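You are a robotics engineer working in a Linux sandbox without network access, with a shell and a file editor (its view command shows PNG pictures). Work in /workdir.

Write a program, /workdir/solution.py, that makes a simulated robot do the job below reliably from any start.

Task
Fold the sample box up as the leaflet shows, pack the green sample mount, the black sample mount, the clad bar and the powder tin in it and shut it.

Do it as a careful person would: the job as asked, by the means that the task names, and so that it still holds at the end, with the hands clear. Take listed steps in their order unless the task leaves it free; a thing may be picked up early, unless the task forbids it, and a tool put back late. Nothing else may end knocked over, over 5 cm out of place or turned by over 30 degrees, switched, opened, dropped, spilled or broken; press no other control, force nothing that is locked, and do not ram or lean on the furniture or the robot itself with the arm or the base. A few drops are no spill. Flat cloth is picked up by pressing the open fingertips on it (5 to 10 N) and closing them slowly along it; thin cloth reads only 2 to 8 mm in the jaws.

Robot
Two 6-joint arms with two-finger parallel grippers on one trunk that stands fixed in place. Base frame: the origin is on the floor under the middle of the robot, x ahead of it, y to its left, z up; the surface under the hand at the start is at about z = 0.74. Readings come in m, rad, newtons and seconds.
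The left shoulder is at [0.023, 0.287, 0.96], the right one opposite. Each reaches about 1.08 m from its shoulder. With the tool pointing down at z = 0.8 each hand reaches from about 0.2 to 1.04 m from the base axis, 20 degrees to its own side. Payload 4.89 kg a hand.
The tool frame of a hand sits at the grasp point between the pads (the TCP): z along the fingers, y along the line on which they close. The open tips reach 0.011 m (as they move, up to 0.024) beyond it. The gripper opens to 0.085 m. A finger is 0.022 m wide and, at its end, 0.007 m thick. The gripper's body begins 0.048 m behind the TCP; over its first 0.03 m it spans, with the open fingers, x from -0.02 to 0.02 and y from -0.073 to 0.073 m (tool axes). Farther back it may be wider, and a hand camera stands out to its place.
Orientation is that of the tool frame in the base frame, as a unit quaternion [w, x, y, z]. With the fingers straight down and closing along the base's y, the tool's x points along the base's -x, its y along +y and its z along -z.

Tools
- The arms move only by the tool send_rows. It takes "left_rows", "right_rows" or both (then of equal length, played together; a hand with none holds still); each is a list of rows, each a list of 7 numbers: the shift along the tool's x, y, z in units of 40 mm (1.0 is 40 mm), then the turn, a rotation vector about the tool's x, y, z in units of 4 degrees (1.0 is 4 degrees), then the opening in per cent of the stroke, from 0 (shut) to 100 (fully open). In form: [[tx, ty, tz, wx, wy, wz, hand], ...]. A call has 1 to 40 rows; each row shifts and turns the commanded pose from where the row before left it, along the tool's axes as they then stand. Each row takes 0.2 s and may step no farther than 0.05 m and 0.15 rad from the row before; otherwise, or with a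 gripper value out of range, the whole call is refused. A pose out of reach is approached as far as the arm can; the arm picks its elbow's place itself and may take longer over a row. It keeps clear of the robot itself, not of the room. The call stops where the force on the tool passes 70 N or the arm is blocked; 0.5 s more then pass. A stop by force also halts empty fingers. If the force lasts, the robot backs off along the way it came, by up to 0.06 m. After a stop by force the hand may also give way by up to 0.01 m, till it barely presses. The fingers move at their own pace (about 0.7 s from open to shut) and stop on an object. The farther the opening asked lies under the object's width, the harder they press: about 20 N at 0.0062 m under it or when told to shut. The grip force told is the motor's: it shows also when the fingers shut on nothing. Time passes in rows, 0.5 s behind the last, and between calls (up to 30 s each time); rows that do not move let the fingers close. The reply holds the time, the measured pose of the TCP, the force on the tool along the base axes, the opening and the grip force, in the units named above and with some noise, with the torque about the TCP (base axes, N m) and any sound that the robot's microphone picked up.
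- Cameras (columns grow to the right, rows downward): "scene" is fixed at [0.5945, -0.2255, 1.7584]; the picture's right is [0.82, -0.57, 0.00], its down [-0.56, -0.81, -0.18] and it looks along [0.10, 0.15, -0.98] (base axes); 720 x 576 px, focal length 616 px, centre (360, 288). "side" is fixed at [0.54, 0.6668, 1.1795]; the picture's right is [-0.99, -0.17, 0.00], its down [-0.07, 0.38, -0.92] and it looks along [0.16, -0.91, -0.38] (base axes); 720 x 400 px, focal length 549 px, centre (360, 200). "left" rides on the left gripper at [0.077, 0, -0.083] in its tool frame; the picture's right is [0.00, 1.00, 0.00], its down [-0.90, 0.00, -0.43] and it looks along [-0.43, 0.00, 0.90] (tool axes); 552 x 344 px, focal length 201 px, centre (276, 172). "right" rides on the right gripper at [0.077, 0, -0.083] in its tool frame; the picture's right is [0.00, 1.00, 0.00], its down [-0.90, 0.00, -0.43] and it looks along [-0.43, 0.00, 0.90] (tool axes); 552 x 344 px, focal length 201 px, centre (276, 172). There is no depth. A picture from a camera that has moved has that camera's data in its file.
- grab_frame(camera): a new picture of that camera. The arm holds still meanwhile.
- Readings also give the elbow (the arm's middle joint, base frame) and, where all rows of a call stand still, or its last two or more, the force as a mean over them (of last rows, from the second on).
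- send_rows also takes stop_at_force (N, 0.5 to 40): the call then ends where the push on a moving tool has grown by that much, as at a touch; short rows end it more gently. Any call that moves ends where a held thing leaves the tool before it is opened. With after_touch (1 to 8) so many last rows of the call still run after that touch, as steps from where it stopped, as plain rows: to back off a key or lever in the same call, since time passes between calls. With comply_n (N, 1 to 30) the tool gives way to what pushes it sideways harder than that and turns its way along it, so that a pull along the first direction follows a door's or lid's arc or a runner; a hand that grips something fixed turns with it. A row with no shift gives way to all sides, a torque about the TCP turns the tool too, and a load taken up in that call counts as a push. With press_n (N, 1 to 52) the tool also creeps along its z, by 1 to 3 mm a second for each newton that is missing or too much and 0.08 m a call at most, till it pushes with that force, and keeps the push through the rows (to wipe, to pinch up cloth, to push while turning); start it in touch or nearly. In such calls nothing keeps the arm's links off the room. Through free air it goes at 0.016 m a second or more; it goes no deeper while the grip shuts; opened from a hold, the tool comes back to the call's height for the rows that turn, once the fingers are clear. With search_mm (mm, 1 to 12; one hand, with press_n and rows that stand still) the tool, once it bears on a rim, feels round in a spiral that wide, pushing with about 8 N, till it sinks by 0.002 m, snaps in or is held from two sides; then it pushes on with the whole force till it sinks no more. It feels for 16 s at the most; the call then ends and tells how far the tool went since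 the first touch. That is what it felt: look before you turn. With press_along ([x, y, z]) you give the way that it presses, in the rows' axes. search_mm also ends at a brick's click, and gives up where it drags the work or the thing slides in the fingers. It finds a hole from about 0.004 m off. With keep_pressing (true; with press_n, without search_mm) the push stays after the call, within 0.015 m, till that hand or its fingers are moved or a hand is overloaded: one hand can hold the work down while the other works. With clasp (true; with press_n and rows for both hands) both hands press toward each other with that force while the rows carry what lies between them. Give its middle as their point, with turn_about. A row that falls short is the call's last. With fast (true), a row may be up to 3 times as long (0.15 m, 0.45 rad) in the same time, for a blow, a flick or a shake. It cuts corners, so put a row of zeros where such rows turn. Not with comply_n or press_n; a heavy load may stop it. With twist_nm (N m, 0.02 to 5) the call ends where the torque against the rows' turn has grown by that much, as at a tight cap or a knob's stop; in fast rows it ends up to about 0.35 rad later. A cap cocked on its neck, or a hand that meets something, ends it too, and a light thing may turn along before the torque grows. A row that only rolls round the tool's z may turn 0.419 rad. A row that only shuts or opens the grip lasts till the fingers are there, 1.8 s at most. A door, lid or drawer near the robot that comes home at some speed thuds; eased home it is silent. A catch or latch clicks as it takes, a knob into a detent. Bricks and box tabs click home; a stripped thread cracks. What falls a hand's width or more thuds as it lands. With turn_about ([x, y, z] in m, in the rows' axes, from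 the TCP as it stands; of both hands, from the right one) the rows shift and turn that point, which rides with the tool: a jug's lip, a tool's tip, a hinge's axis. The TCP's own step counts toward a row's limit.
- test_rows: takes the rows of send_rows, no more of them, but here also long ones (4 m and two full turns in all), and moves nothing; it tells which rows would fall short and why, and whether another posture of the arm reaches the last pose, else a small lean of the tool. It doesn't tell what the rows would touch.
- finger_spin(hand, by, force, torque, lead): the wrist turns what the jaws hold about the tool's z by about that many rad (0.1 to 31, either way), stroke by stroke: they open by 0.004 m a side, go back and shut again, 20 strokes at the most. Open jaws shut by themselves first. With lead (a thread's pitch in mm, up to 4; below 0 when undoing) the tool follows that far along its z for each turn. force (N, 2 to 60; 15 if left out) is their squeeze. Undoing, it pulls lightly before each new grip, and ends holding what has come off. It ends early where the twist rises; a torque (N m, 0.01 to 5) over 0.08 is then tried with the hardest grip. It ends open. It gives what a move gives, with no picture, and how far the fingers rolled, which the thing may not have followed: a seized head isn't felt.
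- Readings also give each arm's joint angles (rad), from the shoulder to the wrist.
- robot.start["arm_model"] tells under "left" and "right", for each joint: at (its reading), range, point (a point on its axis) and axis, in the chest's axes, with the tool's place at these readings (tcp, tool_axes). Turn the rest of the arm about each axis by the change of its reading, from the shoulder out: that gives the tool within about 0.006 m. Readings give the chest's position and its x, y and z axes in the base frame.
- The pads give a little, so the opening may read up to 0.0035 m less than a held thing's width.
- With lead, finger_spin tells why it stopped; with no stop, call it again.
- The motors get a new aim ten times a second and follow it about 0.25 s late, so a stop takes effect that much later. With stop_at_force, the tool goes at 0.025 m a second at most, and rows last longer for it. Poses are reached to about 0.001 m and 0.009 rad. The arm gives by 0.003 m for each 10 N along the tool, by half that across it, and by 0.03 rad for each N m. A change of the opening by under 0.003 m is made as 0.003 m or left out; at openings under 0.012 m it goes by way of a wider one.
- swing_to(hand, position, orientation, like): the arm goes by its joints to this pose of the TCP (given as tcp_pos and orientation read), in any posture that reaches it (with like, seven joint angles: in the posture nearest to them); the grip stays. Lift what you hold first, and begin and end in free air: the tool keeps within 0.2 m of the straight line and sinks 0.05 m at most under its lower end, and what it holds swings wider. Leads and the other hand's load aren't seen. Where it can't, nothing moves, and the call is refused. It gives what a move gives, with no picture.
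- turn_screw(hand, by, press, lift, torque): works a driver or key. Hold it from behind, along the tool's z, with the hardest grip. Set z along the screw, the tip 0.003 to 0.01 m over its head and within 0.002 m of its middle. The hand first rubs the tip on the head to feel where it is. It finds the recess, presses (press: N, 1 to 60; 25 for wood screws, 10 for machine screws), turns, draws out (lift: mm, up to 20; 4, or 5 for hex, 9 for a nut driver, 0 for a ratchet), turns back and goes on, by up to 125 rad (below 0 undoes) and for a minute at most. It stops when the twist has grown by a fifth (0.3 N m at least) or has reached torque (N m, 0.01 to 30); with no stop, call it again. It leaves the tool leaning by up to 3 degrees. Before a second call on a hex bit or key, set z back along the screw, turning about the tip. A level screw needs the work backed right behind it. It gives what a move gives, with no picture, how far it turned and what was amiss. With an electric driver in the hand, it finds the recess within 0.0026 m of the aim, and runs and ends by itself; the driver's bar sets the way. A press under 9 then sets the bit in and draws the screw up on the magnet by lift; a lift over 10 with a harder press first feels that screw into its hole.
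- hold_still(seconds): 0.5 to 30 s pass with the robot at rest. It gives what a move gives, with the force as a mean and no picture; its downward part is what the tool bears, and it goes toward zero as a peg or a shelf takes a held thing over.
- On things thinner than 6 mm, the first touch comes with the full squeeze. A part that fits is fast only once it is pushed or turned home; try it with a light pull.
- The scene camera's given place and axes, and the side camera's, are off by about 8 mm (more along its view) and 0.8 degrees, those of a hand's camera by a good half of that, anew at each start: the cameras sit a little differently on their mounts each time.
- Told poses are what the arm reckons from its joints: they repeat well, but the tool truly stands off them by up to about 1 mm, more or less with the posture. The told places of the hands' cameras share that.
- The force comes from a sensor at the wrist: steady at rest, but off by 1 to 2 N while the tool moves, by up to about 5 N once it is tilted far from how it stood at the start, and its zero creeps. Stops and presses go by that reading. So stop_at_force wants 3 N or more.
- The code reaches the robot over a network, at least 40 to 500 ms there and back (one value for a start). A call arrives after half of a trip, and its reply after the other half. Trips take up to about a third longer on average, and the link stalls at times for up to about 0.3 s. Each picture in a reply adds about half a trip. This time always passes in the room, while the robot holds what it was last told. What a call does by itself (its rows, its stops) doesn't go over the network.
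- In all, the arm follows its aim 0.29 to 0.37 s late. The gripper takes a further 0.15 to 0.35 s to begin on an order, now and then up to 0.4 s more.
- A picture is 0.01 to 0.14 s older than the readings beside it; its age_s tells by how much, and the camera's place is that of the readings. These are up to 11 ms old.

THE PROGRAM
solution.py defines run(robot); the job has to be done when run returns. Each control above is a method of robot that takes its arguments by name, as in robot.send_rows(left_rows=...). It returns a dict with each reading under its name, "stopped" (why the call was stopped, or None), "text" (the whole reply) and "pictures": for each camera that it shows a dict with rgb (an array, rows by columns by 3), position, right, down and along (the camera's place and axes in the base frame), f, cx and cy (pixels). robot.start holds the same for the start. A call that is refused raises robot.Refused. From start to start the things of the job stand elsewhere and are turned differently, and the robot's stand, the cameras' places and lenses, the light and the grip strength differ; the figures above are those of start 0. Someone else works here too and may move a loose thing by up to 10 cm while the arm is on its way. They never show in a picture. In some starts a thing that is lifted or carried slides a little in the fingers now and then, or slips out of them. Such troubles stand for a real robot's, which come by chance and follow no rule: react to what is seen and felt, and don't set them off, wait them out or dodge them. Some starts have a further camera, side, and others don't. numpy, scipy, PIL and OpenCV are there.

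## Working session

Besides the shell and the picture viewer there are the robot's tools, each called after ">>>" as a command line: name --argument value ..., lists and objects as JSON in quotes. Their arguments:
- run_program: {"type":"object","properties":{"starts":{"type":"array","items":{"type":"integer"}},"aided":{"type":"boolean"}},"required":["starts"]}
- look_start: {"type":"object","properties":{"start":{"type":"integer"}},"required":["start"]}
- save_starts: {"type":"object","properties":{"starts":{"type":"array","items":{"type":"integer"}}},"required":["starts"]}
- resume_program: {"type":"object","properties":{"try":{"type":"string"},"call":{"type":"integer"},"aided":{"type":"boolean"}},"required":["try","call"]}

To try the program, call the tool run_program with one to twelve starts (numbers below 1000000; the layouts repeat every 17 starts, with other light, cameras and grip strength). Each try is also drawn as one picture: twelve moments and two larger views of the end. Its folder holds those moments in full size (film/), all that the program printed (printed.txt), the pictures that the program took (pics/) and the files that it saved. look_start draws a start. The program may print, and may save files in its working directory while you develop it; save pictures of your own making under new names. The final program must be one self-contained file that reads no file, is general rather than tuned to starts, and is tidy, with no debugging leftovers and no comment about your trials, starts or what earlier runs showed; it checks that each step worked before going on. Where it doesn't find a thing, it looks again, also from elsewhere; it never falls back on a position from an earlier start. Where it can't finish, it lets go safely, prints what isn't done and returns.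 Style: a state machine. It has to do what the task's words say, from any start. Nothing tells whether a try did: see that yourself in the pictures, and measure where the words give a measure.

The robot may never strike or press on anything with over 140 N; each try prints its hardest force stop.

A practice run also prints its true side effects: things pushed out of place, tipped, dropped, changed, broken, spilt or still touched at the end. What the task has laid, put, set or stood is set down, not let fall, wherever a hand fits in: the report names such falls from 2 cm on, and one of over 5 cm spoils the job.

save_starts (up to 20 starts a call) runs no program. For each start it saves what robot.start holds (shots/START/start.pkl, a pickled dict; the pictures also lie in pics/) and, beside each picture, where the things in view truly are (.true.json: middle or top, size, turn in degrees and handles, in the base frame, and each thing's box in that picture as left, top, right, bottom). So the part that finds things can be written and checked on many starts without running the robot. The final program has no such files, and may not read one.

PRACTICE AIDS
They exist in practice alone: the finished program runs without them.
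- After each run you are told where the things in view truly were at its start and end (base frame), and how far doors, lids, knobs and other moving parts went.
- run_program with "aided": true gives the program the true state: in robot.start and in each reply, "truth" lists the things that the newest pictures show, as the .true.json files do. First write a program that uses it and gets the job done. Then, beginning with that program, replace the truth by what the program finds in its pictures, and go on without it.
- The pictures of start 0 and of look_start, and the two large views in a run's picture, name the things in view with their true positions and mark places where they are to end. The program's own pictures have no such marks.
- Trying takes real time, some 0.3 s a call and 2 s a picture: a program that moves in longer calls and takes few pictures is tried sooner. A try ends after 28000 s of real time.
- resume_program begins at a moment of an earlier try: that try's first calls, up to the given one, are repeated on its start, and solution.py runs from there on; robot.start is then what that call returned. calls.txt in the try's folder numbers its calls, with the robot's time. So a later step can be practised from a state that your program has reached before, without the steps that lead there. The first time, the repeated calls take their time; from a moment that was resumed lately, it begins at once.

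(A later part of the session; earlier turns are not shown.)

```bash
cd /workdir; sed -n 480,930p src/50_job.py
```

```text
        self.expect(ROLLED)
        hands.move("right", at(-166, 30, 20))
        hands.lower(right=at(-166, -6, 5))
        if flat:
            hinge -= X * self.feel_edge("right", BACK_EDGE, -X, hinge - 83 * X)
        lift = [at(-76.5 - 79 * cos(a), 79 * sin(a) - max(6, 1 + a / 10), 3.5) for a in range(0, 101, 10)]
        roll = [at(x, z, 5) for x, z in ((-52, 65), (-42, 59), (-34, 53), (-30, 46), (-28, 40), (-28, 34),
                                         (-28, 28), (-30, 22), (-32, 17), (-32, 11))]
        hands.move("right", *lift, *roll)
        hands.wait(5)
        hands.move("right", at(-24, 45, 10), at(-50, 70, 10), at(-100, 90, 10))
        self.hover("right", at(-100, 100, 40))

    def straddle(self, front, back, step=4.0, y=0.0):
        """The right hand across a fold, its two fingertips at these x and z."""
        span, (x, z) = vec(*back) - front, (vec(*back) + front) / 2
        return self.at((x, y, z), down(-90, bearing(span), 180), np.linalg.norm(span), step=step)

    def swing_inner_wall(self):
        """Pinches the inner wall toward the front wall, lifting it until its tabs scrape past the floor."""
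        hands, at = self.hands, self.straddle

        def follow(*tips):
            for outer, inner in tips:
                hands.move("right", at(outer, inner))

        hands.move("right", at((-125, 80), (-70, 112), 40), at((-112, 28), (-57, 64), 15))
        follow(((-95, 28), (-44, 66)), ((-78, 28), (-36, 64)), ((-78, 28), (-50, 59)), ((-78, 28), (-49, 46)),
               ((-78, 28), (-47, 37)))
        for _ in range(4):
            follow(((-79, 27), (-46, 29)), ((-79, 20), (-50, 21)), ((-79, 16), (-55, 16)), ((-78, 14), (-60, 14)))
            hands.move("right", *[at((-73.1, 14), (-73, 14))] * 5)
            for _ in range(9):
                if hands.opening("right") < 10.5:
                    return
                hands.shift("right", 1.5 * Z)
            hands.grip("right", 30)
        raise Trouble("the inner wall does not come round")

    def lock_front(self):
        """Folds the inner wall down and pushes its tabs into the floor's slots until both click."""
        hands, at = self.hands, self.straddle
        self.hold(HOLD_FLOOR["left"])
        self.hover("right", at((-125, 80), (-70, 112), 40))
        if self.folds["front wall"] > 75:
            hands.move("right", at((-88, 70), (-58, 70), 40))
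        else:
            hands.clicks = 0
            self.expect(ROLLED)
            self.swing_inner_wall()
            hands.grip("right", 30)
        self.expect(LOCKED)
        hands.move("right", at((-88, 13), (-58, 13), 10))
        hands.take_aim("right", loaded=False)
        hands.move("right", *[at((-73.1, 13), (-73, 13))] * 6)
        while hands.clicks < 2 and hands.force("right")[2] < 34 and hands.aim["right"].point[2] > 18:
            hands.shift("right", -1.5 * Z)
        hands.grip("right", 30)
        hands.move("right", at((-88, 70), (-58, 70), 15))
        hands.move("right", *[self.at((-72, 0, 70), down(-90))] * 3, self.at((-72, 0, 48), down(-90), step=10))
        hands.press("right", 25)
        hands.move("right", self.at((-72, 0, 70), down(-90), step=10))
        if hands.clicks >= 2:
            self.expect({"front wall": LOCKED["front wall"]})
        self.hover("right", self.at((-40, -20, 90), down(-90)))
        if self.folds["front wall"] > 78 and (hands.clicks >= 2 or self.visits["lock_front",] >= 4):
            self.done.add("lock")

    def bend(self, name):
        """Pinches a panel of the lid and leads the back wall, the lid and that panel through their stages."""
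        hands, (hand, panel, point, come, stages) = self.hands, BENDS[name]
        hinges = ("back wall", "lid", panel)

        def at(angles, opening=0.0, off=0.0, step=8.0):
            axes, shift = panel_frames(self.box, {**self.folds, **dict(zip(hinges, angles))})[panel]
            along, across = -heading(come), -SIDE[hand] * Z
            tool = axes @ np.stack([np.cross(across, along), across, along], 1)
            tcp = vec(*point, CARD / 2) - along * (off + tip_length(opening))
            return Pose(shift + axes @ tcp, tool, opening, step)

        def found():
            back, lid, angle = (self.folds[hinge] for hinge in hinges)
            return vec(back, lid, max(angle, stages[0][2]) if name == "back wall" else angle)

        self.hold(HOLD_FRONT[OTHER[hand]])
        self.hover(hand, at(found(), 42, 48, 40))
        angles = found()
        self.expect(dict(zip(hinges, stages[-1])))
        hands.move(hand, at(angles, 42, 35, 20), at(angles, 42, 7), at(angles, 20, 2), at(angles))
        hands.grip(hand, 0)
        if not 1.2 < hands.opening(hand) < 6:
            raise Trouble(f"the {panel} is not between the fingers")
        for *stage, seconds in stages:
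            if hands.move(hand, *map(at, np.linspace(angles, stage, 9)[1:]), holding=True):
                raise Trouble(f"the {panel} slipped from the fingers")
            if seconds:
                hands.wait(seconds)
            angles = stage
        hands.move(hand, *[at(angles, 36, 3)] * 4)
        hands.move(hand, at(angles, 36, 48, 12))
        self.done.add(name)
        self.let_go()
        self.look(*HANDS)

    # ------------------------------------------------------------ moving the items

    def ground(self, place):
        """The height at which an item stands there: on the card or on the table."""
        lying = [outline for outline in folded_outlines(self.box, self.folds) if outline[:, 2].max() < 8]
        return CARD * any(inside(outline, place.origin) for outline in lying)

    def surroundings(self, name):
        return Surroundings(self.hands.arms, self.table, self.clutter, self.box, self.folds, self.others(name))

    def parking_spot(self, name):
        """The nearest spot of bare table that is out of the way and easy for a hand to get at."""
        (front, wall, line), item = self.table, self.items[name]
        spots = table_spots(8, (front + 45, min(front + 450, 860)), (wall + 185, min(line, 150) + 120))
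        room = np.min([self.room_needed().distance(spots) - item.shape.length / 2 + 35,
                       self.clutter.distance(spots) - 15,
                       *[np.linalg.norm(spots - other.origin, axis=1) - 35 for other in self.others(name)]], 0)
        far = np.linalg.norm(spots - item.origin, axis=1)
        return spots[np.argmin(far + 30 * np.maximum(50 - room, 0))]

    def pick_out(self, name):
        """Looks the table over for an item. A hand's camera tells from close by how a fallen one lies."""
        self.overview()
        if name in self.items and name in self.fallen and not self.packed(name):
            place = self.items[name].place
            poses = [tip_pose(TABLE, place.origin + (30, 0, z), down(180)) for z in (110, 150, 190)]
            choice = self.surroundings(name).choose([
                ((hand, pose), hand, [pose], pose.point[2] / 10 - SIDE[hand] * np.sign(place.y - self.box.y))
                for hand in HANDS for pose in poses], least=15)
            if choice:
                hand, pose = choice
                self.hands.travel(175, **{hand: pose})
                if self.look_for_items(self.view(hand), [name], spots_round(place, 30, 3)):
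                    self.faint.add(name)
                self.hands.travel(175, **{hand: REST[hand]})
        return name in self.items

    def park(self, name):
        if self.pick_out(name):
            self.dislodge(name, self.set_aside, self.draw_out)

    def dislodge(self, name, *means):
        """Moves an item by the first of the means for which there is room."""
        if not any(move(name) for move in means):
            self.doubt(name)
            del self.items[name]
            raise Trouble("no way to get at the " + name)

    def set_aside(self, name):
        """Sets an item down where it is out of the way, if the fingers fit round it."""
        (shape, place), spot = self.items[name], self.parking_spot(name)
        goal = Place(spot[0], spot[1], place.yaw)
        grasp = self.surroundings(name).choose([
            (grasp, grasp.hand, grasp_poses(grasp, place) + grasp_poses(grasp, goal),
             grasp_cost(grasp, place, self.box)) for grasp in grasps(shape, (0, 12, -12, 24, -24, 34, -34))])
        if grasp:
            self.carry(name, grasp, [goal])
        return grasp is not None

    def draw_out(self, name):
        """Draws an item into the open with shut fingertips pressed on its top. One that stands high tips over.

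        Each new try presses harder and farther back, which brings down an item that leans on a wall.
        """
        hands, (shape, place), around = self.hands, self.items[name], self.surroundings(name)
        top, options = place.origin + Z * (self.ground(place) + shape.height), []
        is_high, tries = shape.height > UNDER_LID, np.clip(self.visits["pack", name] - 2, 0, 2)
        headings = (place.yaw + 90, place.yaw - 90) if is_high else range(0, 360, 30)
        for toward, hand, side, lean in product(headings, HANDS, (1, -1), (45, 20)):
            pull = (32 if self.in_box(name) else 70) * heading(toward)
            point = top + (3 if is_high else -6 * tries) * heading(toward)
            pose = tip_pose(TABLE, point, down(toward + 90 * side, lean, toward), 0, (0, 7 * side, 0))
            room = around.table_room(place.origin + np.outer(np.linspace(0, 1, 11), pull))
            if room.min() > min(room[0], 18) - 3 and room[-1] > min(room[0], shape.width / 2) + 3:
                poses = [raised(pose, 60), pose, pose._replace(point=pose.point + pull)]
                options.append(((hand, pose, pull), hand, poses, -room[-1] / 2 - lean / 5))
        choice = around.choose(options)
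        if choice is None:
            return False
        hand, pose, pull = choice
        found = self.approach(name, hand, raised(pose, 60))
        if found:
            del self.items[name]
            height = max(60, top[2] + 14)
            hands.lower(**{hand: pose._replace(point=pose.point + found.origin - top + height * Z)})
            if not hands.feel(hand, (12 - height) * Z):
                raise Trouble(f"the {name} is not under the fingers")
            hands.shift(hand, -(2 + 3 * tries) * Z)
            hands.shift(hand, pull, 6)
            hands.shift(hand, 50 * Z, 10)
        return True

    def slot(self, name):
        """The item's own place in the box or, if that is taken, the nearest free one."""
        shape = self.items[name].shape
        spots = table_spots(2, (-64 + shape.width / 2, 69 - shape.width / 2),
                            (-76 + shape.length / 2, 77 - shape.length / 2))
        cost = np.linalg.norm(spots[:, :2] - PACKING[name], axis=1)
        rim = spots[:, None] + shape.rim(90)[0]
        for other in self.others(name):
            gap = np.linalg.norm(rim[:, :, None] - self.box.from_table(other.points(0, [0])), axis=3).min((1, 2))
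            cost += 100 * np.maximum(6 - gap, 0)
        return self.box.to_table(spots[np.argmin(cost)])

    def packing_moves(self, name):
        """The ways of taking an item to its slot, as options to choose from. It comes in over a side."""
        (shape, place), (x, y, _) = self.items[name], self.slot(name)
        gate = self.box.to_table((-10, np.copysign(205, self.box.from_table(place.origin)[1]), 0))
        gate, foot = (place.origin, CARD) if self.in_box(name) else (gate, 0.0)
        for grasp in grasps(shape, [0]):
            for yaw in np.array((180, 90, 270)) - grasp.camera if shape.is_round else (90, 270):
                way = [Place(gate[0], gate[1], place.yaw), Place(gate[0], gate[1], self.box.yaw + yaw),
                       Place(x, y, self.box.yaw + yaw)]
                poses = grasp_poses(grasp, place, foot) + [grasp_pose(grasp, way[-1], CARD, 9)]
                poses += [grasp_pose(grasp, spot, CARRY_HEIGHT) for spot in between(place, way[0], 2)]
                twist = abs(wrap(way[-1].yaw - place.yaw))
                yield (grasp, way), grasp.hand, poses, grasp_cost(grasp, place, self.box) + twist / 40

    def pack(self, name):
        """Sets an item down on the box's floor. One that has fallen in is taken up and set down anew."""
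        if not self.pick_out(name) or self.packed(name):
            return
        too_high = self.items[name].shape.height > UNDER_LID
        choice = None if too_high else self.surroundings(name).choose(list(self.packing_moves(name)))
        if self.in_box(name) and self.visits["pack", name] > 9:
            self.done.add(name)
        elif choice:
            self.carry(name, *choice)
        elif too_high or self.in_box(name):
            self.dislodge(name, self.draw_out, self.set_aside)
        else:
            self.dislodge(name, self.set_aside, self.draw_out)

    def approach(self, name, hand, pose):
        """Brings the hand over an item and tells where that is, or None if it has to be looked for again.

        An item that only the scene's camera finds, but twice in the same place, counts as being there.
        """
        shape, planned = self.items[name]
        self.hands.travel(175, **{hand: pose})
        self.hands.take_aim(hand, loaded=False)
        found = ItemFinder(self.view(hand), self.box, self.folds).near(self.items[name])
        if found:
            turned = (not shape.is_round) * ((found.place.yaw - planned.yaw + 90) % 180 - 90)
            return found.place._replace(yaw=planned.yaw + turned)
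        if self.unconfirmed and np.linalg.norm(self.unconfirmed.origin - planned.origin) < 5:
            self.doubt(name)
            return planned
        self.unconfirmed = planned
        self.faint.discard(name)
        return None

    def carry(self, name, grasp, way):
        """Takes the item, carries it low by way of these places, and sets it down by touch."""
        hands, hand = self.hands, grasp.hand
        place = self.approach(name, hand, grasp_pose(grasp, self.items[name].place, 75, 18))
        if place is None:
            return
        shape, _ = self.items.pop(name)
        hands.move(hand, grasp_pose(grasp, place, 35, 18)._replace(step=20))
        hands.lower(**{hand: grasp_pose(grasp, place, self.ground(place), 18)})
        hands.grip(hand, grasp.width - 10, 5)
        if not -5 < hands.opening(hand) - grasp.width < 3:
            raise Trouble(f"the {name} is not between the fingers")
        self.carrying = (hand, grasp_pose(grasp, place, self.ground(place), -10), grasp.width)
        poses = [grasp_pose(grasp, spot, CARRY_HEIGHT, -10)._replace(step=20) for spot in [place] + way]
        if hands.move(hand, *poses, holding=True) or hands.opening(hand) < grasp.width - 6:
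            self.carrying = None
            self.fallen.add(name)
            raise Trouble(f"the {name} slipped out of the fingers")
        self.set_down(grasp_pose(grasp, way[-1], self.ground(way[-1]), -10))
        self.items[name] = Item(shape, way[-1])
        if self.in_box(name):
            self.done.add(name)
        hands.shift(hand, 60 * Z, 20)

    def set_down(self, pose):
        """Lowers the held item until it stands, and opens the fingers."""
        hand, _, width = self.carrying
        if self.hands.move(hand, raised(pose, 14)._replace(step=5), stop_at_force=5):
            raise Trouble("the item came down on something")
        self.hands.feel(hand, -18 * Z, 3.5)
        self.hands.grip(hand, width + 9)
        self.carrying = None

    # ------------------------------------------------------------ shutting

    def on_lid_corner(self, back, lid, along, tilt, y, over=0.0, lean=30.0, opening=44.0, step=8.0):
        """The right hand with one finger on the lid and the other, if open, beside the right wing."""
        axes = turn(Y, tilt) @ down(180, lean, -90)
        edge = (11 * np.clip((180 - back - lid - tilt) / 5, -1, 1), opening / 2, 0)
        x, z = on_lid(back, lid, along + edge[0], -CARD / 2)
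        return self.at(vec(x, y, z) + over * axes[:, 2], axes, opening, edge, step)

    def at_left_wing(self, lid, y, step):
        x, z = on_lid(90, lid, 112, 22)
        return self.at((x, y, z), turn(Y, 0.7 * (90 - lid)) @ down(90, 25), 0, BACK_EDGE, step)

    def at_front_wall(self, x, z, step=40.0, y=45.0):
        return self.at((x, y, z), down(180, 20), 0, BACK_EDGE, step)

    def hold_front_wall(self, right):
        """Pins the box by its front wall with the left hand, and brings the right to this pose."""
        self.hands.travel(self.headroom(), left=self.at_front_wall(-71, 52, y=58), right=right)
        self.hands.press("left", 14)
        if not 34 < self.hands.tip("left")[2] < 45:
            raise Trouble("the front wall is not under the finger")

    def squeeze_flap(self):
        """Tips the lid forward and squeezes the flap against it, so that the flap stays square."""
        hands = self.hands

        def over(back, lid, behind, above, step):
            x, z = vec(*on_lid(back, lid, 143, 0)) + (behind, above)
            return self.straddle((x - 84, z), (x, z), step, -40)

        def at(flap, slack=0.0, back=90.0, roll=0.0):
            """The fingers roll on the lid and on the flap's edge; sliding, they would buckle the lid."""
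            behind, across = vec(-50, -CARD / 2, 0), heading(12 + 0.43 * flap + roll)
            span = min((32 * heading(flap) - behind) @ across + slack, 84)
            tips = behind + span * across, behind
            return self.straddle(*(on_lid(back, 25, 143 + u, w) for u, w, _ in tips), 4, -40)

        self.let_go()
        self.look(*HANDS)
        back, lid = self.folds["back wall"], self.folds["lid"]
        self.hold_front_wall(over(back, lid, 16, 55, 40))
        self.expect({"back wall": 48.0, "lid": 23.0, "flap": 98.0})
        forward = [over(angle, lid, 2, -18, 8) for angle in np.linspace(back, 85 - lid, 4)]
        hands.move("right", over(back, lid, 16, -18, 15), *forward, at(65, 40, 68, 15), at(65, 20))
        for flap in range(65, 170, 20):
            hands.move("right", at(flap), at(flap))
        hands.wait(7)
        hands.move("right", *[at(flap, 10) for flap in (165, 145, 125, 105, 85)])
        hands.move("right", over(70, 20, 2, -18, 8), over(45, 18, 10, -18, 8), over(45, 18, 10, 60, 15))
        self.let_go()
        self.look(*HANDS)

    def lower_lid(self):
        """Brings the lid over and steers its wings inside the sides."""
        hands, corner, wing = self.hands, self.on_lid_corner, self.at_left_wing
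        behind, aside = down(180, 30, -90), self.at((-80, 135, 110), down(120, 20))
        way = [self.at((250, -80, 130), behind, 44), corner(38, 0, 130, 10, -65, 22, step=20)]
        way += [corner(*angles, -65, over) for *angles, over in (
            (50, 0, 130, 12, 22), (65, 0, 130, 15, 22), (80, 0, 112, 25, 0), (90, 5, 96, 35, 0),
            (90, 20, 96, 45, 0), (90, 34, 102, 45, 0))]

        def steer(lid, slack=0.0):
            hands.move_both({"left": [wing(lid - 2, 83 + slack, 5)],
                             "right": [corner(90, lid, 110, min(45, 90 - lid), -45 - slack, step=5)]})

        self.hold_front_wall(self.at((250, -90, 160), behind, 44))
        self.expect(AJAR, SHUT, SPRUNG)
        hands.move("right", *way[:2])
        hands.move("right", *way[2:], corner(90, 44, 110, 45, -65))
        hands.wait(5)
        hands.move("right", corner(90, 34, 110, 45, -65))
        hands.shift("left", self.box.axes @ (-10, 10, 25))
        hands.take_aim("left", loaded=False)
        hands.move("left", aside, wing(32, 115, 40), wing(32, 103, 4))
        for lid in (34, 44, 51, 58, 65, 72):
            steer(lid)
            if np.linalg.norm(hands.force("right")) > 13:
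                steer(34)
                steer(34, 25)
                hands.move("left", aside)
                hands.move("right", *way[::-1])
                raise Trouble("a wing of the lid is caught")
        hands.move_both({"left": [wing(70, 110, 5)], "right": [corner(90, 72, 110, 18, -45, lean=0, step=5)]})
        hands.move("left", self.at((-60, 125, 90), down(130, 20)))

    def shut(self):
        """Lowers the lid, steers the flap inside the front wall, and presses the lid home."""
        hands, front = self.hands, self.at_front_wall

        def on_top(lid, step):
            return self.on_lid_corner(90, lid, 110, max(0, 90 - lid), -45, lean=0, opening=0, step=step)

        self.overview()
        if not all(map(self.packed, ITEMS)):
            return
        self.let_go()
        self.look(*HANDS)
        if self.slope() < 140:
            self.lower_lid()
        else:
            self.expect(AJAR, SHUT, SPRUNG)
            hands.travel(self.headroom(), left=front(-110, 90), right=on_top(55, 40))
        hands.move_both({"left": [front(-110, 75), front(-95, 51)], "right": [on_top(72, 8)]})
        hands.move("left", front(-64, 51, 3))
        hands.move("right", on_top(80, 3))
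        hands.move("left", front(-90, 56, 8))
        hands.move("right", on_top(85, 4), on_top(90, 4), on_top(93, 4), stop_at_force=15)
        is_home = hands.tip("right")[2] < 41
        if is_home:
            self.expect(SHUT, AJAR, SPRUNG)
            hands.wait(7)
        hands.shift("right", 12 * Z, 4)
        self.let_go()
        self.look(*HANDS)
        if is_home and 176 < self.slope() < 188 and min(self.folds[name] for name in AJAR) > 45:
            self.done.add("shut")

    # ------------------------------------------------------------ when something goes wrong

    def free_hands(self):
        """Puts back what a hand carries, and lifts both hands off whatever they touch."""
        hands = self.hands
        if self.carrying:
            hand, origin, _ = self.carrying
            hands.take_aim(hand)
            now, over = hands.aim[hand], raised(origin, CARRY_HEIGHT)._replace(step=20)
            hands.move(hand, raised(now, over.point[2] - now.point[2]), over)
            self.set_down(origin)
        for hand in HANDS:
            hands.take_aim(hand)
            if hands.opening(hand) > 1.2:
                hands.grip(hand, min(hands.opening(hand) + 14, STROKE))
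            hands.shift(hand, Z * max(0, 60 - hands.tip(hand)[2]), 6)
        self.holding = None

    def recover(self):
        """Takes the hands away and finds out afresh how the box and the items lie."""
        self.free_hands()
        self.hands.travel(200, **REST)
        if self.table is None:
            return
        scene = self.view("scene")
        place, self.folds, *_ = self.box_in(scene)
        self.box_moved(place)
        self.let_go()
        if self.visits[RECOVER] > 1:
            free = AJAR if "lock" in self.done else ["left side", "right side", *ears("left"), *ears("right"), *ROLLED]
            self.guesses.append({name: self.folds[name] for name in free})
        self.look(*HANDS)
        self.map_table(scene)

    def withdraw(self):
        try:
            self.free_hands()
            self.hands.travel(200, **REST)
        except (Trouble, self.hands.robot.Refused) as trouble:
            print(f"The hands could not be taken all the way back: {trouble}")


def run(robot):
    Job(robot).run()
```

```bash
cd /workdir; cat dev/sh.sh; for s in 174 175 180; do echo "=== $s"; sh dev/sh.sh 079_start$s | tail -40; done; cat dev/p_drop2.py; cat dev/build.py
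```

```text
grep -E "^(==|!!|   (items|carry|draw))|stopped in|Traceback|Error" /workdir/runs/$1*/log.txt -h | sed 's/ true .*//; s/sample mount//g; s/the force on the tool.*//' | cut -c1-230
=== 174
   draw_out clad bar
!! pack clad bar: the left hand fell short
   items#578 scene powde [ 740.5 -425.     0. ] miss 2.1 green[flip] [ 493.3 -114.6  -42.3] miss 0.5 black [ 547.2 -112.1  -72.3] miss 2.8 clad [side] [ 539.  -266.5   -3. ] miss 1.1
== after #578 next ('pack', 'clad bar') box [ 518.8 -147.5    2.7] cpu 138
   items#580 scene powde [ 740.5 -425.     0. ] miss 2.1 green[flip] [ 493.3 -114.5  -42.3] miss 0.6 black [ 547.2 -111.9  -72.3] miss 2.8 clad [side] [ 539.5 -267.    -2. ] miss 1.1
   draw_out clad bar
!! pack clad bar: the left hand fell short
   items#595 scene powde [ 740.5 -425.     0. ] miss 2.1 green[flip] [ 493.2 -114.6  -42.3] miss 0.4 black [ 547.2 -112.1  -72.3] miss 2.9 clad [side] [ 539.5 -267.    -2. ] miss 1.1
== after #595 next ('pack', 'clad bar') box [ 518.8 -147.5    2.7] cpu 146
   items#597 scene powde [ 740.5 -425.     0. ] miss 2.1 green[flip] [ 493.3 -114.5  -42.3] miss 0.6 black [ 547.3 -112.   -72.3] miss 2.7 clad [side] [ 539. -267.   -2.] miss 1.4
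   draw_out clad bar
!! pack clad bar: the left hand fell short
   items#613 scene powde [ 740.5 -425.     0. ] miss 2.1 green[flip] [ 493.3 -114.4  -42.3] miss 0.6 black [ 547.2 -111.9  -72.3] miss 2.8 clad [side] [ 539.5 -267.    -2. ] miss 1.1
== after #613 next ('pack', 'clad bar') box [ 518.8 -147.3    2.7] cpu 153
   items#615 scene powde [ 740.5 -425.     0. ] miss 2.1 green[flip] [ 493.3 -114.5  -42.3] miss 0.6 black [ 547.2 -111.9  -72.3] miss 2.8 clad [side] [ 539.5 -267.    -2. ] miss 1.1
   draw_out clad bar
!! pack clad bar: the left hand fell short
   items#631 scene powde [ 740.5 -425.     0. ] miss 2.1 green[flip] [ 493.4 -114.5  -42.3] miss 0.6 black [ 547.3 -112.   -72.3] miss 2.7 clad [side] [ 539.  -266.5   -3. ] miss 1.1
== after #631 next ('pack', 'clad bar') box [ 518.9 -147.3    2.7] cpu 160
   items#633 scene powde [ 740.5 -425.     0. ] miss 2.1 green[flip] [ 493.3 -114.5  -42.3] miss 0.6 black [ 547.3 -111.9  -72.3] miss 2.7 clad [side] [ 539.5 -267.    -2. ] miss 1.1
   draw_out clad bar
!! pack clad bar: the left hand fell short
   items#649 scene powde [ 740.5 -425.     0. ] miss 2.1 green[flip] [ 493.3 -114.6  -42.3] miss 0.5 black [ 547.2 -112.1  -72.3] miss 2.8 clad [side] [ 539.  -266.5   -2. ] miss 1.1
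== after #649 next ('pack', 'clad bar') box [ 518.8 -147.4    2.7] cpu 167
   items#651 scene powde [ 740.5 -425.     0. ] miss 2.1 green[flip] [ 493.3 -114.5  -42.3] miss 0.6 black [ 547.3 -111.9  -72.3] miss 2.7 clad [side] [ 539.  -266.5   -3. ] miss 1.1
   draw_out clad bar
!! pack clad bar: the left hand fell short
   items#666 scene powde [ 740.5 -425.     0. ] miss 2.1 green[flip] [ 493.3 -114.5  -42.4] miss 0.5 black [ 547.2 -112.1  -72.4] miss 2.8 clad [side] [ 539.5 -266.5   -2. ] miss 0.7
== after #666 next ('pack', 'clad bar') box [ 518.8 -147.4    2.6] cpu 174
   items#668 scene powde [ 740.5 -425.     0. ] miss 2.1 green[flip] [ 493.3 -114.5  -42.3] miss 0.6 black [ 547.2 -111.9  -72.3] miss 2.8 clad [side] [ 539.  -266.5   -3. ] miss 1.1
   draw_out clad bar
#675 1449s s |l [17.7 -118.1  63.4] e[0.6 0.5 46.4] F[0 -2 0] o0.0 stopped in row 7 (left hand): 
== after #678 next ('find_items',) box [ 518.9 -147.3    2.7] cpu 176
!! find_items: the left hand fell short
!! recover: the left hand fell short
!! recover: the left hand fell short
!! recover: the left hand fell short
!! recover: the left hand fell short
!! The hands could not be taken all the way back: the left hand fell short
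!! Gave up at 'recover'. Not done: packing the clad bar, packing the powder tin, shutting the box.
=== 175
== after #299 next ('bend', 'left wing') box [ 592.5 -145.9    5.9] cpu 51
== after #324 next ('bend', 'flap') box [ 591.8 -145.7    6. ] cpu 59
== after #349 next ('pack', 'green ') box [ 591.3 -145.4    6.2] cpu 68
   items#351 scene green [681.  155.5   0. ] miss 2.5 powde [ 807.5 -467.5    0. ] miss 1.6 clad  [ 569.  -439.5  141. ] miss 1.8 black [710.5  61.5   0. ] miss 1.6
   carry green  ('left', 40, 180, 0) [ 563.4 -114.2    6.2]
!! pack green : dropped for the test at 82
   items#367 scene powde [ 807.5 -467.5    0. ] miss 1.6 clad  [ 569.  -439.5  141. ] miss 1.8 black [711.   61.5   0. ] miss 1.8 green [ 563.5 -102.5    0. ] miss 1.6
== after #367 next ('pack', 'green ') box [ 591.4 -145.5    6.2] cpu 75
   items#369 scene powde [ 807.5 -467.5    0. ] miss 1.6 clad  [ 568.5 -439.   141. ] miss 1.8 black [711.   61.5   0. ] miss 1.8 green [ 563.7 -102.6    0. ] miss 1.5
   carry green  ('left', 40, 225, 0) [ 563.5 -114.3  -38.8]
#380 831s s |l [-23.6 33.8  6.1] e[0.4 -0.1 3.6] F[0 1 1] o40.1 stopped in row 6 (left hand): 
== after #382 next ('pack', 'black ') box [ 591.  -145.5    6.2] cpu 78
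   items#384 scene powde [ 807.5 -467.5    0. ] miss 1.6 clad  [ 569.  -439.5  141. ] miss 1.8 black [711.   61.5   0. ] miss 1.8 green[flip] [ 563.5 -114.3  -38.8] miss 3.6
   carry black  ('left', 40, 180, 0) [ 617.2 -108.4    6.2]
!! pack black : dropped for the test at 82
   items#400 scene powde [ 807.5 -467.5    0. ] miss 1.6 clad  [ 569.  -439.5  141. ] miss 1.8 green[flip] [ 563.9 -114.2  -38.7] miss 3.9 black[flip] [ 604.  -100.5    0. ] miss 1.8
== after #400 next ('pack', 'black ') box [ 591.4 -145.4    6.3] cpu 84
   items#402 scene powde [ 807.5 -467.5    0. ] miss 1.6 clad  [ 569.  -439.5  141. ] miss 1.8 green[flip] [ 563.5 -114.3  -38.8] miss 3.6 black[flip] [ 604.1 -100.1    0. ] miss 2.1
   carry black  ('left', 40, 225, 0) [ 617.2 -108.5  -38.8]
#413 912s s |l [30.7 34.  5.9] e[0.8 0.1 3.5] F[0 0 0] o39.4 stopped in row 6 (left hand): 
== after #415 next ('pack', 'clad bar') box [ 591.  -145.5    6.2] cpu 87
   items#417 scene powde [ 807.5 -467.5    0. ] miss 1.6 clad  [ 569.  -439.5  141. ] miss 1.8 green[flip] [ 563.5 -114.3  -38.8] miss 3.6 black[flip] [ 617.2 -108.4  -38.8] miss 0.6
   carry clad bar ('right', 28, 0, 12) [ 568. -403.  141.]
#425 938s s |r [-49.7 -254.9  5.8] e[0.9 -1.4 4. ] F[0 0 -2] o27.9 stopped in row 6 (right hand): 
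== after #427 next ('pack', 'clad bar') box [ 591.  -145.5    6.2] cpu 89
   items#429 scene powde [ 807.5 -467.5    0. ] miss 1.6 green[flip] [ 563.5 -114.3  -38.8] miss 3.5 black[flip] [ 617.2 -108.4  -38.8] miss 0.6 clad  [ 568. -405.  141.] miss 2.0
   carry clad bar ('right', 28, 0, 0) [ 626.5 -175.8   96.2]
!! pack clad bar: dropped for the test at 111
   items#445 scene powde [ 807.5 -467.5    0. ] miss 1.6 green[flip] [ 563.4 -108.4  -39.4] miss 3.8 black[flip] [ 617.2 -103.2  -39.4] miss 0.8 clad [side] [ 613. -245.   99.] miss 3.2
== after #445 next ('pack', 'clad bar') box [ 590.6 -140.     5.6] cpu 95
   items#447 scene powde [ 807.5 -467.5    0. ] miss 1.6 green[flip] [ 563.1 -108.4  -39.5] miss 3.5 black[flip] [ 616.8 -103.2  -39.5] miss 0.8 clad [side] [ 613. -245.   99.] miss 3.2
   draw_out clad bar
#454 1007s s |l [11.3 -120.9  41.3] e[0.1 -0.9 24.3] F[-1 -3 -1] o0.0 stopped in row 15 (left hand): 
!! pack clad bar: the left hand fell short
!! recover: the left hand fell short
!! recover: the left hand fell short
!! recover: the left hand fell short
!! recover: the left hand fell short
!! The hands could not be taken all the way back: the left hand fell short
!! Gave up at 'recover'. Not done: packing the clad bar, packing the powder tin, shutting the box.
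=== 180
   items#489 scene powde [ 610.5 -454.     0. ] miss 0.5 green[flip] [ 486.9 -154.4   37.9] miss 2.5 black[flip] [ 540.4 -146.9  -37.1] miss 2.5 clad [side] [ 539.  -285.5   21. ] miss 5.3
== after #489 next ('pack', 'clad bar') box [ 515.3 -184.7    7.9] cpu 120
   items#491 scene powde [ 610.5 -454.     0. ] miss 0.5 green[flip] [ 486.2 -155.    37.8] miss 1.5 black[flip] [ 539.7 -147.7  -37.2] miss 1.5 clad [side] [ 539.  -285.5   21. ] miss 5.3
   draw_out clad bar
!! pack clad bar: the left hand fell short
   items#504 scene powde [ 610.5 -454.     0. ] miss 0.5 green[flip] [ 486.9 -154.5   37.9] miss 2.4 black[flip] [ 540.4 -147.1  -37.1] miss 2.4 clad [side] [ 539.  -285.5   21. ] miss 5.3
== after #504 next ('pack', 'clad bar') box [ 515.3 -184.9    7.9] cpu 125
   items#506 scene powde [ 610.5 -454.     0. ] miss 0.5 green[flip] [ 486.2 -154.9   37.8] miss 1.6 black[flip] [ 539.7 -147.6  -37.2] miss 1.6 clad [side] [ 539.  -285.5   21. ] miss 5.3
   draw_out clad bar
!! pack clad bar: the left hand fell short
   items#518 scene powde [ 610.5 -454.     0. ] miss 0.5 green[flip] [ 487.  -154.3   37.9] miss 2.6 black[flip] [ 540.5 -146.9  -37.1] miss 2.6 clad [side] [ 540.  -285.5   25. ] miss 4.6
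== after #518 next ('pack', 'clad bar') box [ 515.4 -184.7    7.9] cpu 131
   items#520 scene powde [ 610.5 -454.     0. ] miss 0.5 green[flip] [ 486.2 -155.    37.8] miss 1.6 black[flip] [ 539.7 -147.7  -37.2] miss 1.5 clad [side] [ 539.5 -285.5   21. ] miss 4.9
   draw_out clad bar
!! pack clad bar: the left hand fell short
   items#532 scene powde [ 610.5 -454.     0. ] miss 0.5 green[flip] [ 487.  -154.5   38. ] miss 2.5 black[flip] [ 540.5 -147.   -37. ] miss 2.5 clad [side] [ 539.5 -285.    21. ] miss 5.3
== after #532 next ('pack', 'clad bar') box [ 515.5 -184.9    8. ] cpu 136
   items#534 scene powde [ 610.5 -454.     0. ] miss 0.5 green[flip] [ 486.3 -155.    37.8] miss 1.6 black[flip] [ 539.8 -147.7  -37.2] miss 1.5 clad [side] [ 540. -286.   25.] miss 4.2
   draw_out clad bar
#541 1249s s |r [16.9 -104.3  60.6] e[0.3 -0.3 43.6] F[-2 1 0] o0.0 stopped in row 9 (right hand): 
== after #544 next ('find_items',) box [ 514.6 -185.4    7.8] cpu 138
   items#546 scene powde [ 610.5 -454.     0. ] miss 0.5 green[flip] [ 485.8 -150.9   37.7] miss 1.8 black[flip] [ 539.3 -143.7  -37.3] miss 1.4 clad [side] [ 530.5 -287.5   12. ] miss 12.6
== after #546 next ('pack', 'clad bar') box [ 514.2 -181.4    7.7] cpu 140
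   items#548 scene powde [ 610.5 -454.     0. ] miss 0.5 green[flip] [ 485.8 -151.    37.7] miss 1.8 black[flip] [ 539.4 -143.7  -37.3] miss 1.3 clad [side] [ 532.5 -287.    22. ] miss 10.5
   draw_out clad bar
!! pack clad bar: the left hand fell short
!! recover: the left hand fell short
   items#563 scene powde [ 610.5 -454.     0. ] miss 0.5 green[flip] [ 486.6 -149.2   37.7] miss 3.1 black[flip] [ 540.1 -142.   -37.3] miss 3.2 clad [side] [ 536. -286.   30.] miss 7.0
== after #563 next ('pack', 'clad bar') box [ 514.9 -179.7    7.7] cpu 146
   items#565 scene powde [ 610.5 -454.     0. ] miss 0.5 green[flip] [ 485.9 -151.    37.7] miss 1.9 black[flip] [ 539.4 -143.8  -37.3] miss 1.3 clad [side] [ 536. -286.   27.] miss 7.0
   draw_out clad bar
!! pack clad bar: the left hand fell short
   items#578 scene powde [ 610.5 -454.     0. ] miss 0.5 green[flip] [ 486.4 -149.7   37.7] miss 2.7 black[flip] [ 539.9 -142.5  -37.3] miss 2.6 clad [side] [ 536. -286.   30.] miss 7.0
== after #578 next ('pack', 'clad bar') box [ 514.7 -180.2    7.7] cpu 151
   items#580 scene powde [ 610.5 -454.     0. ] miss 0.5 green[flip] [ 485.9 -150.9   37.7] miss 1.9 black[flip] [ 539.4 -143.7  -37.3] miss 1.3 clad [side] [ 536. -286.   29.] miss 7.0
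   draw_out clad bar
!! pack clad bar: the left hand fell short
   items#592 scene powde [ 610.5 -454.     0. ] miss 0.5 green[flip] [ 486.3 -149.7   37.7] miss 2.6 black[flip] [ 539.8 -142.5  -37.3] miss 2.7 clad [side] [ 535.5 -286.    28. ] miss 7.5
== after #592 next ('pack', 'clad bar') box [ 514.7 -180.2    7.7] cpu 156
!! Gave up at 'pack clad bar'. Not done: packing the clad bar, packing the powder tin, shutting the box.
a='''        if hands.move(hand, *poses, holding=True) or hands.opening(hand) < grasp.width - 6:
'''
assert s.count(a)==1
s=s.replace(a,'''        if len(way) > 1 and name not in self.fallen and not (np.abs(self.box.from_table(place.origin)[:2]) < 95).all():
            rng = np.random.default_rng(int(abs(place.x * 1000 + place.y * 77))); y = rng.uniform(%s)
            rows = [row[hand] for row in hands.row_poses({hand: poses})]
            k = max(j for j, p in enumerate(rows) if abs(self.box.from_table(p.point)[1]) > y or j == 0)
            g, e = rows[k], rows[min(k + 1, len(rows) - 1)]; a, b = (abs(self.box.from_table(p.point)[1]) for p in (g, e))
            at = g._replace(point=g.point + np.clip((a - y) / max(a - b, 1), 0, 1) * (e.point - g.point))
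            hands.move(hand, *rows[:k + 1], at)
            hands.grip(hand, grasp.width + 8); self.carrying = None; self.fallen.add(name)
            raise Trouble(f"dropped for the test at {y:.0f}")
'''%A['range']+a)
# build.py [final] | [stop=STATE] [from=runs/xxx:CALL]
import sys,glob,base64,zlib,pickle,re
A=dict(a.split('=',1) if '=' in a else (a,1) for a in sys.argv[1:])
s=''.join(open(f).read().rstrip('\n')+'\n\n' for f in sorted(glob.glob('/workdir/src/*.py'))).rstrip('\n')+'\n'
if 'final' not in A:
    st='';c0=0;first={}
    if 'from' in A:
        r,c0=A['from'].split(':'); st=base64.b64encode(zlib.compress(open(f'/workdir/runs/{r}/state_{c0}.pkl','rb').read())).decode()
        m=pickle.load(open('/workdir/shots/0/start.pkl','rb'))
    s+=f"\nSTOP={A.get('stop','')!r}\nCALL0={c0}\nSTATE={st!r}\nCHEAT={'cheat' in A}\n"+open('/workdir/dev/hook.py').read()
if 'patch' in A: exec(open('/workdir/dev/'+A['patch']).read())
open('/workdir/solution.py','w').write(s); compile(s,'solution.py','exec')
```

```bash
cd /workdir; cat dev/hook.py; ls runs/079_start175 | head -20; grep -n "#44[5-9]\|#45[0-9]\|#46[0-9]" runs/079_start175/log.txt | cut -c1-260; sed -n 445,470p runs/079_start175/calls.txt | cut -c1-300
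```

```text
# ================= development hook (not part of the final program)
import pickle, time, traceback, base64
np.set_printoptions(precision=1, suppress=True, linewidth=200)
LOG = open("log.txt", "w"); SHOTS = open("shots.pkl", "wb")
def log(*a): print(*a, file=LOG, flush=True)
def short(n): return "".join(w[0] for w in n.replace("sample box ", "").replace("lid wing","wing").split()) if n not in ("flap", "sample box flap") else "fl"
class Spy:
    def __init__(s, r): s.r, s.start, s.Refused, s.n, s.job, s.T, s.seen = r, r.start, r.Refused, CALL0, None, {}, {}
    def __getattr__(s, name):
        def call(**k):
            rep = getattr(s.r, name)(**k); s.n += 1; J = s.job
            for t in rep.get("truth") or []: s.T[t["name"]] = t
            if name == "grab_frame":
                pickle.dump(dict(n=s.n, camera=k["camera"], balls=np.vstack([J.hands.balls(h) for h in HANDS]), truth=dict(s.T), box=J.box and tuple(J.box), folds=dict(J.folds), errors=J.errors), SHOTS); SHOTS.flush()
                return rep
            J.hands.reply = rep; box = J.box or TABLE; msg = f"#{s.n} {rep['clock']:.0f}s " + ("wait" if name == "hold_still" else "".join(o[0] for o in k if "rows" not in o))
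            for h in HANDS:
                f = box.axes.T @ J.hands.force(h)
                if h + "_rows" in k or name == "hold_still":
                    msg += f" |{h[0]} {box.from_table(J.hands.tip(h))} e{box.axes.T @ (J.hands.measured(h).point - J.hands.aim[h].point)} F{f.round().astype(int)} o{J.hands.opening(h):.1f}".replace("  ", " ").replace("[ ", "[")
                elif np.abs(f).max() > 4: msg += f" |{h[0]} F{f.round().astype(int)}"
            extra = [l[:70] for l in rep["text"].split("\n") if not l.startswith(("left_", "right_", "chest", "clock", "left joints", "right joints"))]
            log(msg, *extra, s.changes()); return rep
        return call
    def folds(s): return {short(n): round(t["now"]) for n, t in s.T.items() if "now" in t and n.startswith("sample box")}
    def changes(s):
        now = s.folds(); new = {k: v for k, v in now.items() if abs(s.seen.get(k, 0) - v) > 1}; s.seen.update(new)
        return " ".join(f"{k}:{v}" for k, v in new.items())
    def miss(s, place):
        t = s.T.get("sample box")
        return "" if not t else f"miss {place.origin[:2] - np.array(t['centre'][:2]) * 1000} {(place.yaw - t['yaw']) % 180 - 90:.1f}"
class Stop(BaseException): pass
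class DevJob(Job):
    def next_state(s):
        st = Job.next_state(s); spy = s.hands.robot
        log(f"== after #{spy.n} next {st} box {np.array(s.box) if s.box else None} cpu {time.process_time():.0f} true {' '.join(f'{k}:{v}' for k, v in spy.folds().items() if v)}")
        d = {k: v for k, v in s.__dict__.items() if k != "hands"}; d["aim"] = s.hands.aim; d["start"] = {k: spy.start[k] for k in ("arm_model", "chest position")}; d["T"] = spy.T
        pickle.dump(plain(d), open(f"state_{spy.n}.pkl", "wb"))
        if st and STOP and " ".join(st).startswith(STOP): raise Stop
        return st
    def measure(s, views, place):
        unsure = list(s.guesses[0]); f = Job.measure(s, views, place); spy = s.hands.robot; T = spy.folds()
        log(f"   look#{spy.n} match {f.match:.2f} doubt {f.doubt:.2f} moved {f.place.origin[:2] - place.origin[:2]} {f.place.yaw - place.yaw:.1f}", spy.miss(f.place), *[f"{short(n)} {f.folds[n]:.0f}/{T.get(short(n))}" for n in unsure])
        if CHEAT and "sample box" in spy.T:
            folds = {n: spy.T.get("sample box " + n.replace("wing", "lid wing"), spy.T.get("sample box " + n, {})).get("now", f.folds[n]) for n in PANELS}
            t = spy.T["sample box"]; true = Place(t["centre"][0] * 1000, t["centre"][1] * 1000, wrap(t["yaw"] + 90))
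            g = fit_box(views, true, folds, (), (4, 2.5)); log(f"      cheat match {g.match:.2f} doubt {g.doubt:.2f}", spy.miss(g.place))
            return Fit(g.place if np.linalg.norm(g.place.origin - true.origin) < 2.2 and abs(wrap(g.place.yaw - true.yaw)) < 1 else true, folds, 1, 0)
        return f
    def map_table(s, view, *a):
        Job.map_table(s, view, *a); T = s.hands.robot.T
        log(f"   items#{s.hands.robot.n} {view.camera}", *[f"{n[:5]}{'' if p.shape == ITEMS[n] else '[flip]' if p.shape.height == ITEMS[n].height else '[side]'} {np.array(p.place)}" + (f" miss {np.linalg.norm(p.origin[:2] - np.array(T[n]['centre'][:2]) * 1000):.1f}" if n in T else "") for n, p in s.items.items()])
    def carry(s, name, grasp, way, *a):
        log("   carry", name, tuple(grasp), np.array(way[-1])); return Job.carry(s, name, grasp, way, *a)
    def draw_out(s, name):
        log("   draw_out", name); return Job.draw_out(s, name)
    def survey(s):
        Job.survey(s); log("   table", np.array(s.table), s.hands.robot.miss(s.box), {k: v.round(1).tolist() for k, v in s.errors.items()})
KINDS = {c.__name__: c for c in (Place, Table, Hold, Pose, Item, Shape)}
def plain(v):
    if type(v).__name__ in KINDS: return ("NT", type(v).__name__, [plain(x) for x in v])
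    if isinstance(v, Area): return ("AREA", np.packbits(v.distances == 0))
    if type(v) is dict: return {k: plain(x) for k, x in v.items()}
    if type(v) is tuple: return ("T", [plain(x) for x in v])
    if type(v) is list: return [plain(x) for x in v]
    return v
def rich(v):
    if type(v) is list: return [rich(x) for x in v]
    if type(v) is dict: return {k: rich(x) for k, x in v.items()}
    if type(v) is tuple:
        if v[0] == "NT": return KINDS[v[1]](*map(rich, v[2]))
        if v[0] == "AREA": return Area(np.unpackbits(v[1])[:Area.GRID[..., 0].size].reshape(Area.GRID.shape[:2]))
        return tuple(map(rich, v[1]))
    return v
_print = print
def print(*a, **k):
    if "file" not in k: log("!!", *a)
    _print(*a, **k)
def run(robot):
    spy = Spy(robot)
    if STATE:
        import zlib
        d = rich(pickle.loads(zlib.decompress(base64.b64decode(STATE)))); spy.start = {**d.pop("start"), **robot.hold_still(seconds=0.5)}; spy.T = d.pop("T"); spy.n += 1
    job = spy.job = DevJob(spy)
    if STATE:
        job.hands.aim = d.pop("aim"); job.__dict__.update(d)
        job.items = {n: p if isinstance(p, Item) else Item(ITEMS[n], p) for n, p in job.items.items()}
    try: job.run()
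    except Stop: pass
    except Exception: log(traceback.format_exc()); raise
calls.txt
film
film.png
log.txt
pics
printed.txt
shots.pkl
solution.py
state_0.pkl
state_119.pkl
state_13.pkl
state_138.pkl
state_167.pkl
state_182.pkl
state_217.pkl
state_245.pkl
state_26.pkl
state_274.pkl
state_299.pkl
state_324.pkl
393:   look#445 match 0.76 doubt 0.10 moved [ 0.4 -0. ] 0.1 miss [0.6 1. ] 0.6 bw 38/37
394:   items#445 scene powde [ 807.5 -467.5    0. ] miss 1.6 green[flip] [ 563.4 -108.4  -39.4] miss 3.8 black[flip] [ 617.2 -103.2  -39.4] miss 0.8 clad [side] [ 613. -245.   99.] miss 3.2
395:== after #445 next ('pack', 'clad bar') box [ 590.6 -140.     5.6] cpu 95 true rfe:90 iw:89 wt:90 fw:89 rs:90 bw:37 rbe:89 ls:89 lbe:91 l:19 lfe:90 lw:66 lf:66 rw:66
396:#446 985s  |l [-206.3 562.8 236.4] e[0.9 0.1 0.6] F[0 0 0] o0.0 |r [-300. -191.5 235.8] e[0.5 0.3 0. ] F[1 1 0] o0.0 
397:   look#447 match 0.85 doubt 0.15 moved [-0.4  0. ] -0.1 miss [0.2 1.1] 0.5 bw 38/37
398:   items#447 scene powde [ 807.5 -467.5    0. ] miss 1.6 green[flip] [ 563.1 -108.4  -39.5] miss 3.5 black[flip] [ 616.8 -103.2  -39.5] miss 0.8 clad [side] [ 613. -245.   99.] miss 3.2
399:#448 990s  |r [42.5 -109.4 110.4] e[0. 0.2 0.4] F[0 0 0] o0.0 
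400:#450 994s  |r [-299.8 -192.3 236. ] e[0.2 -0.1 0.2] F[0 0 0] o0.0 
402:#451 1000s  |l [13.9 -106.1 124.5] e[-0.6 0.5 -0.4] F[0 -2 -1] o0.0 
403:#453 1003s s |l [10.8 -120.7  78.9] e[-0.5 -0.8 -0.1] F[0 -2 0] o0.0 
404:#454 1007s s |l [11.3 -120.9  41.3] e[0.1 -0.9 24.3] F[-1 -3 -1] o0.0 stopped in row 15 (left hand): the force on the tool changed by as muc 
405:#455 1008s  |l [11.5 -121.7  39.9] e[0. -1.4 3.3] F[0 -4 5] o0.0 
406:#456 1011s  |l [-58. -125.2  36.6] e[0.4 -0.6 0.1] F[0 -1 -1] o0.0 
407:#457 1012s  |l [-58.5 -125.  50.6] e[-0.  -0.4 -35.9] F[0 -2 -1] o0.0 left hand out of reach, approached as far as the arm can: row 2 (row 2 
409:#458 1013s  |l [-58.4 -125.  50.4] e[0.1 -0.4 -9.9] F[0 -2 -1] o0.0 left hand out of reach, approached as far as the arm can: row 1 (row 1 
410:#459 1014s  |r [-300.2 -192.1 236.1] e[-0. 0. -0.] F[0 0 0] o0.0 
411:#460 1015s  |l [-58.4 -125.  50.4] e[131.8 -688.4 -192.5] F[0 -2 -1] o0.0 |r [-300.2 -192.1 236.1] e[-0.1 0.  0.3] F[0 0 0] o0.0 left hand out of reach, approached as far as the arm can: row 1 (row 1 
413:#461 1016s  |l [-58.4 -125.  50.4] e[0. -0.3 -9.9] F[0 -2 -1] o0.0 left hand out of reach, approached as far as the arm can: row 1 (row 1 
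414:#462 1017s  |r [-300.2 -192.1 236.1] e[-0.1 0. -0. ] F[0 0 0] o0.0 
415:#463 1018s  |l [-58.4 -125.  50.4] e[131.8 -688.4 -192.5] F[-1 -2 -1] o0.0 |r [-300.2 -192.1 236.1] e[-0.1 0.  0.3] F[-1 0 0] o0.0 left hand out of reach, approached as far as the arm can: row 1 (row 1 
417:#464 1019s  |l [-58.4 -125.  50.4] e[-0.  -0.4 -10. ] F[0 -2 -1] o0.0 left hand out of reach, approached as far as the arm can: row 1 (row 1 
418:#465 1020s  |r [-300.2 -192.1 236.1] e[-0.  0.  0.1] F[0 0 0] o0.0 
419:#466 1021s  |l [-58.4 -125.  50.4] e[131.8 -688.4 -192.5] F[0 -2 -1] o0.0 |r [-300.2 -192.1 236.1] e[-0.1 0.  0.3] F[0 0 0] o0.0 left hand out of reach, approached as far as the arm can: row 1 (row 1 
421:#467 1022s  |l [-58.4 -125.  50.4] e[-0.  -0.3 -10. ] F[0 -2 -2] o0.0 left hand out of reach, approached as far as the arm can: row 1 (row 1 
422:#468 1023s  |r [-300.2 -192.1 236.1] e[-0.1 -0.  0.2] F[-1 0 0] o0.0 
423:#469 1024s  |l [-58.4 -125.  50.4] e[131.8 -688.4 -192.5] F[0 -2 -1] o0.0 |r [-300.2 -192.1 236.1] e[-0.1 0.  0.3] F[0 0 0] o0.0 left hand out of reach, approached as far as the arm can: row 1 (row 1 
445 977.6 s grab_frame
446 985.3 s send_rows
447 985.5 s grab_frame
448 990.0 s send_rows
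449 990.2 s grab_frame
450 994.3 s send_rows
451 999.6 s send_rows
452 999.9 s grab_frame
453 1002.9 s send_rows
454 1006.6 s send_rows
455 1007.6 s send_rows
456 1011.0 s send_rows
457 1012.2 s send_rows
458 1013.2 s send_rows
459 1014.3 s send_rows
460 1015.3 s send_rows
461 1016.3 s send_rows
462 1017.3 s send_rows
463 1018.3 s send_rows
464 1019.3 s send_rows
465 1020.4 s send_rows
466 1021.4 s send_rows
467 1022.4 s send_rows
468 1023.4 s send_rows
469 1024.4 s send_rows
470 1025.5 s send_rows
```

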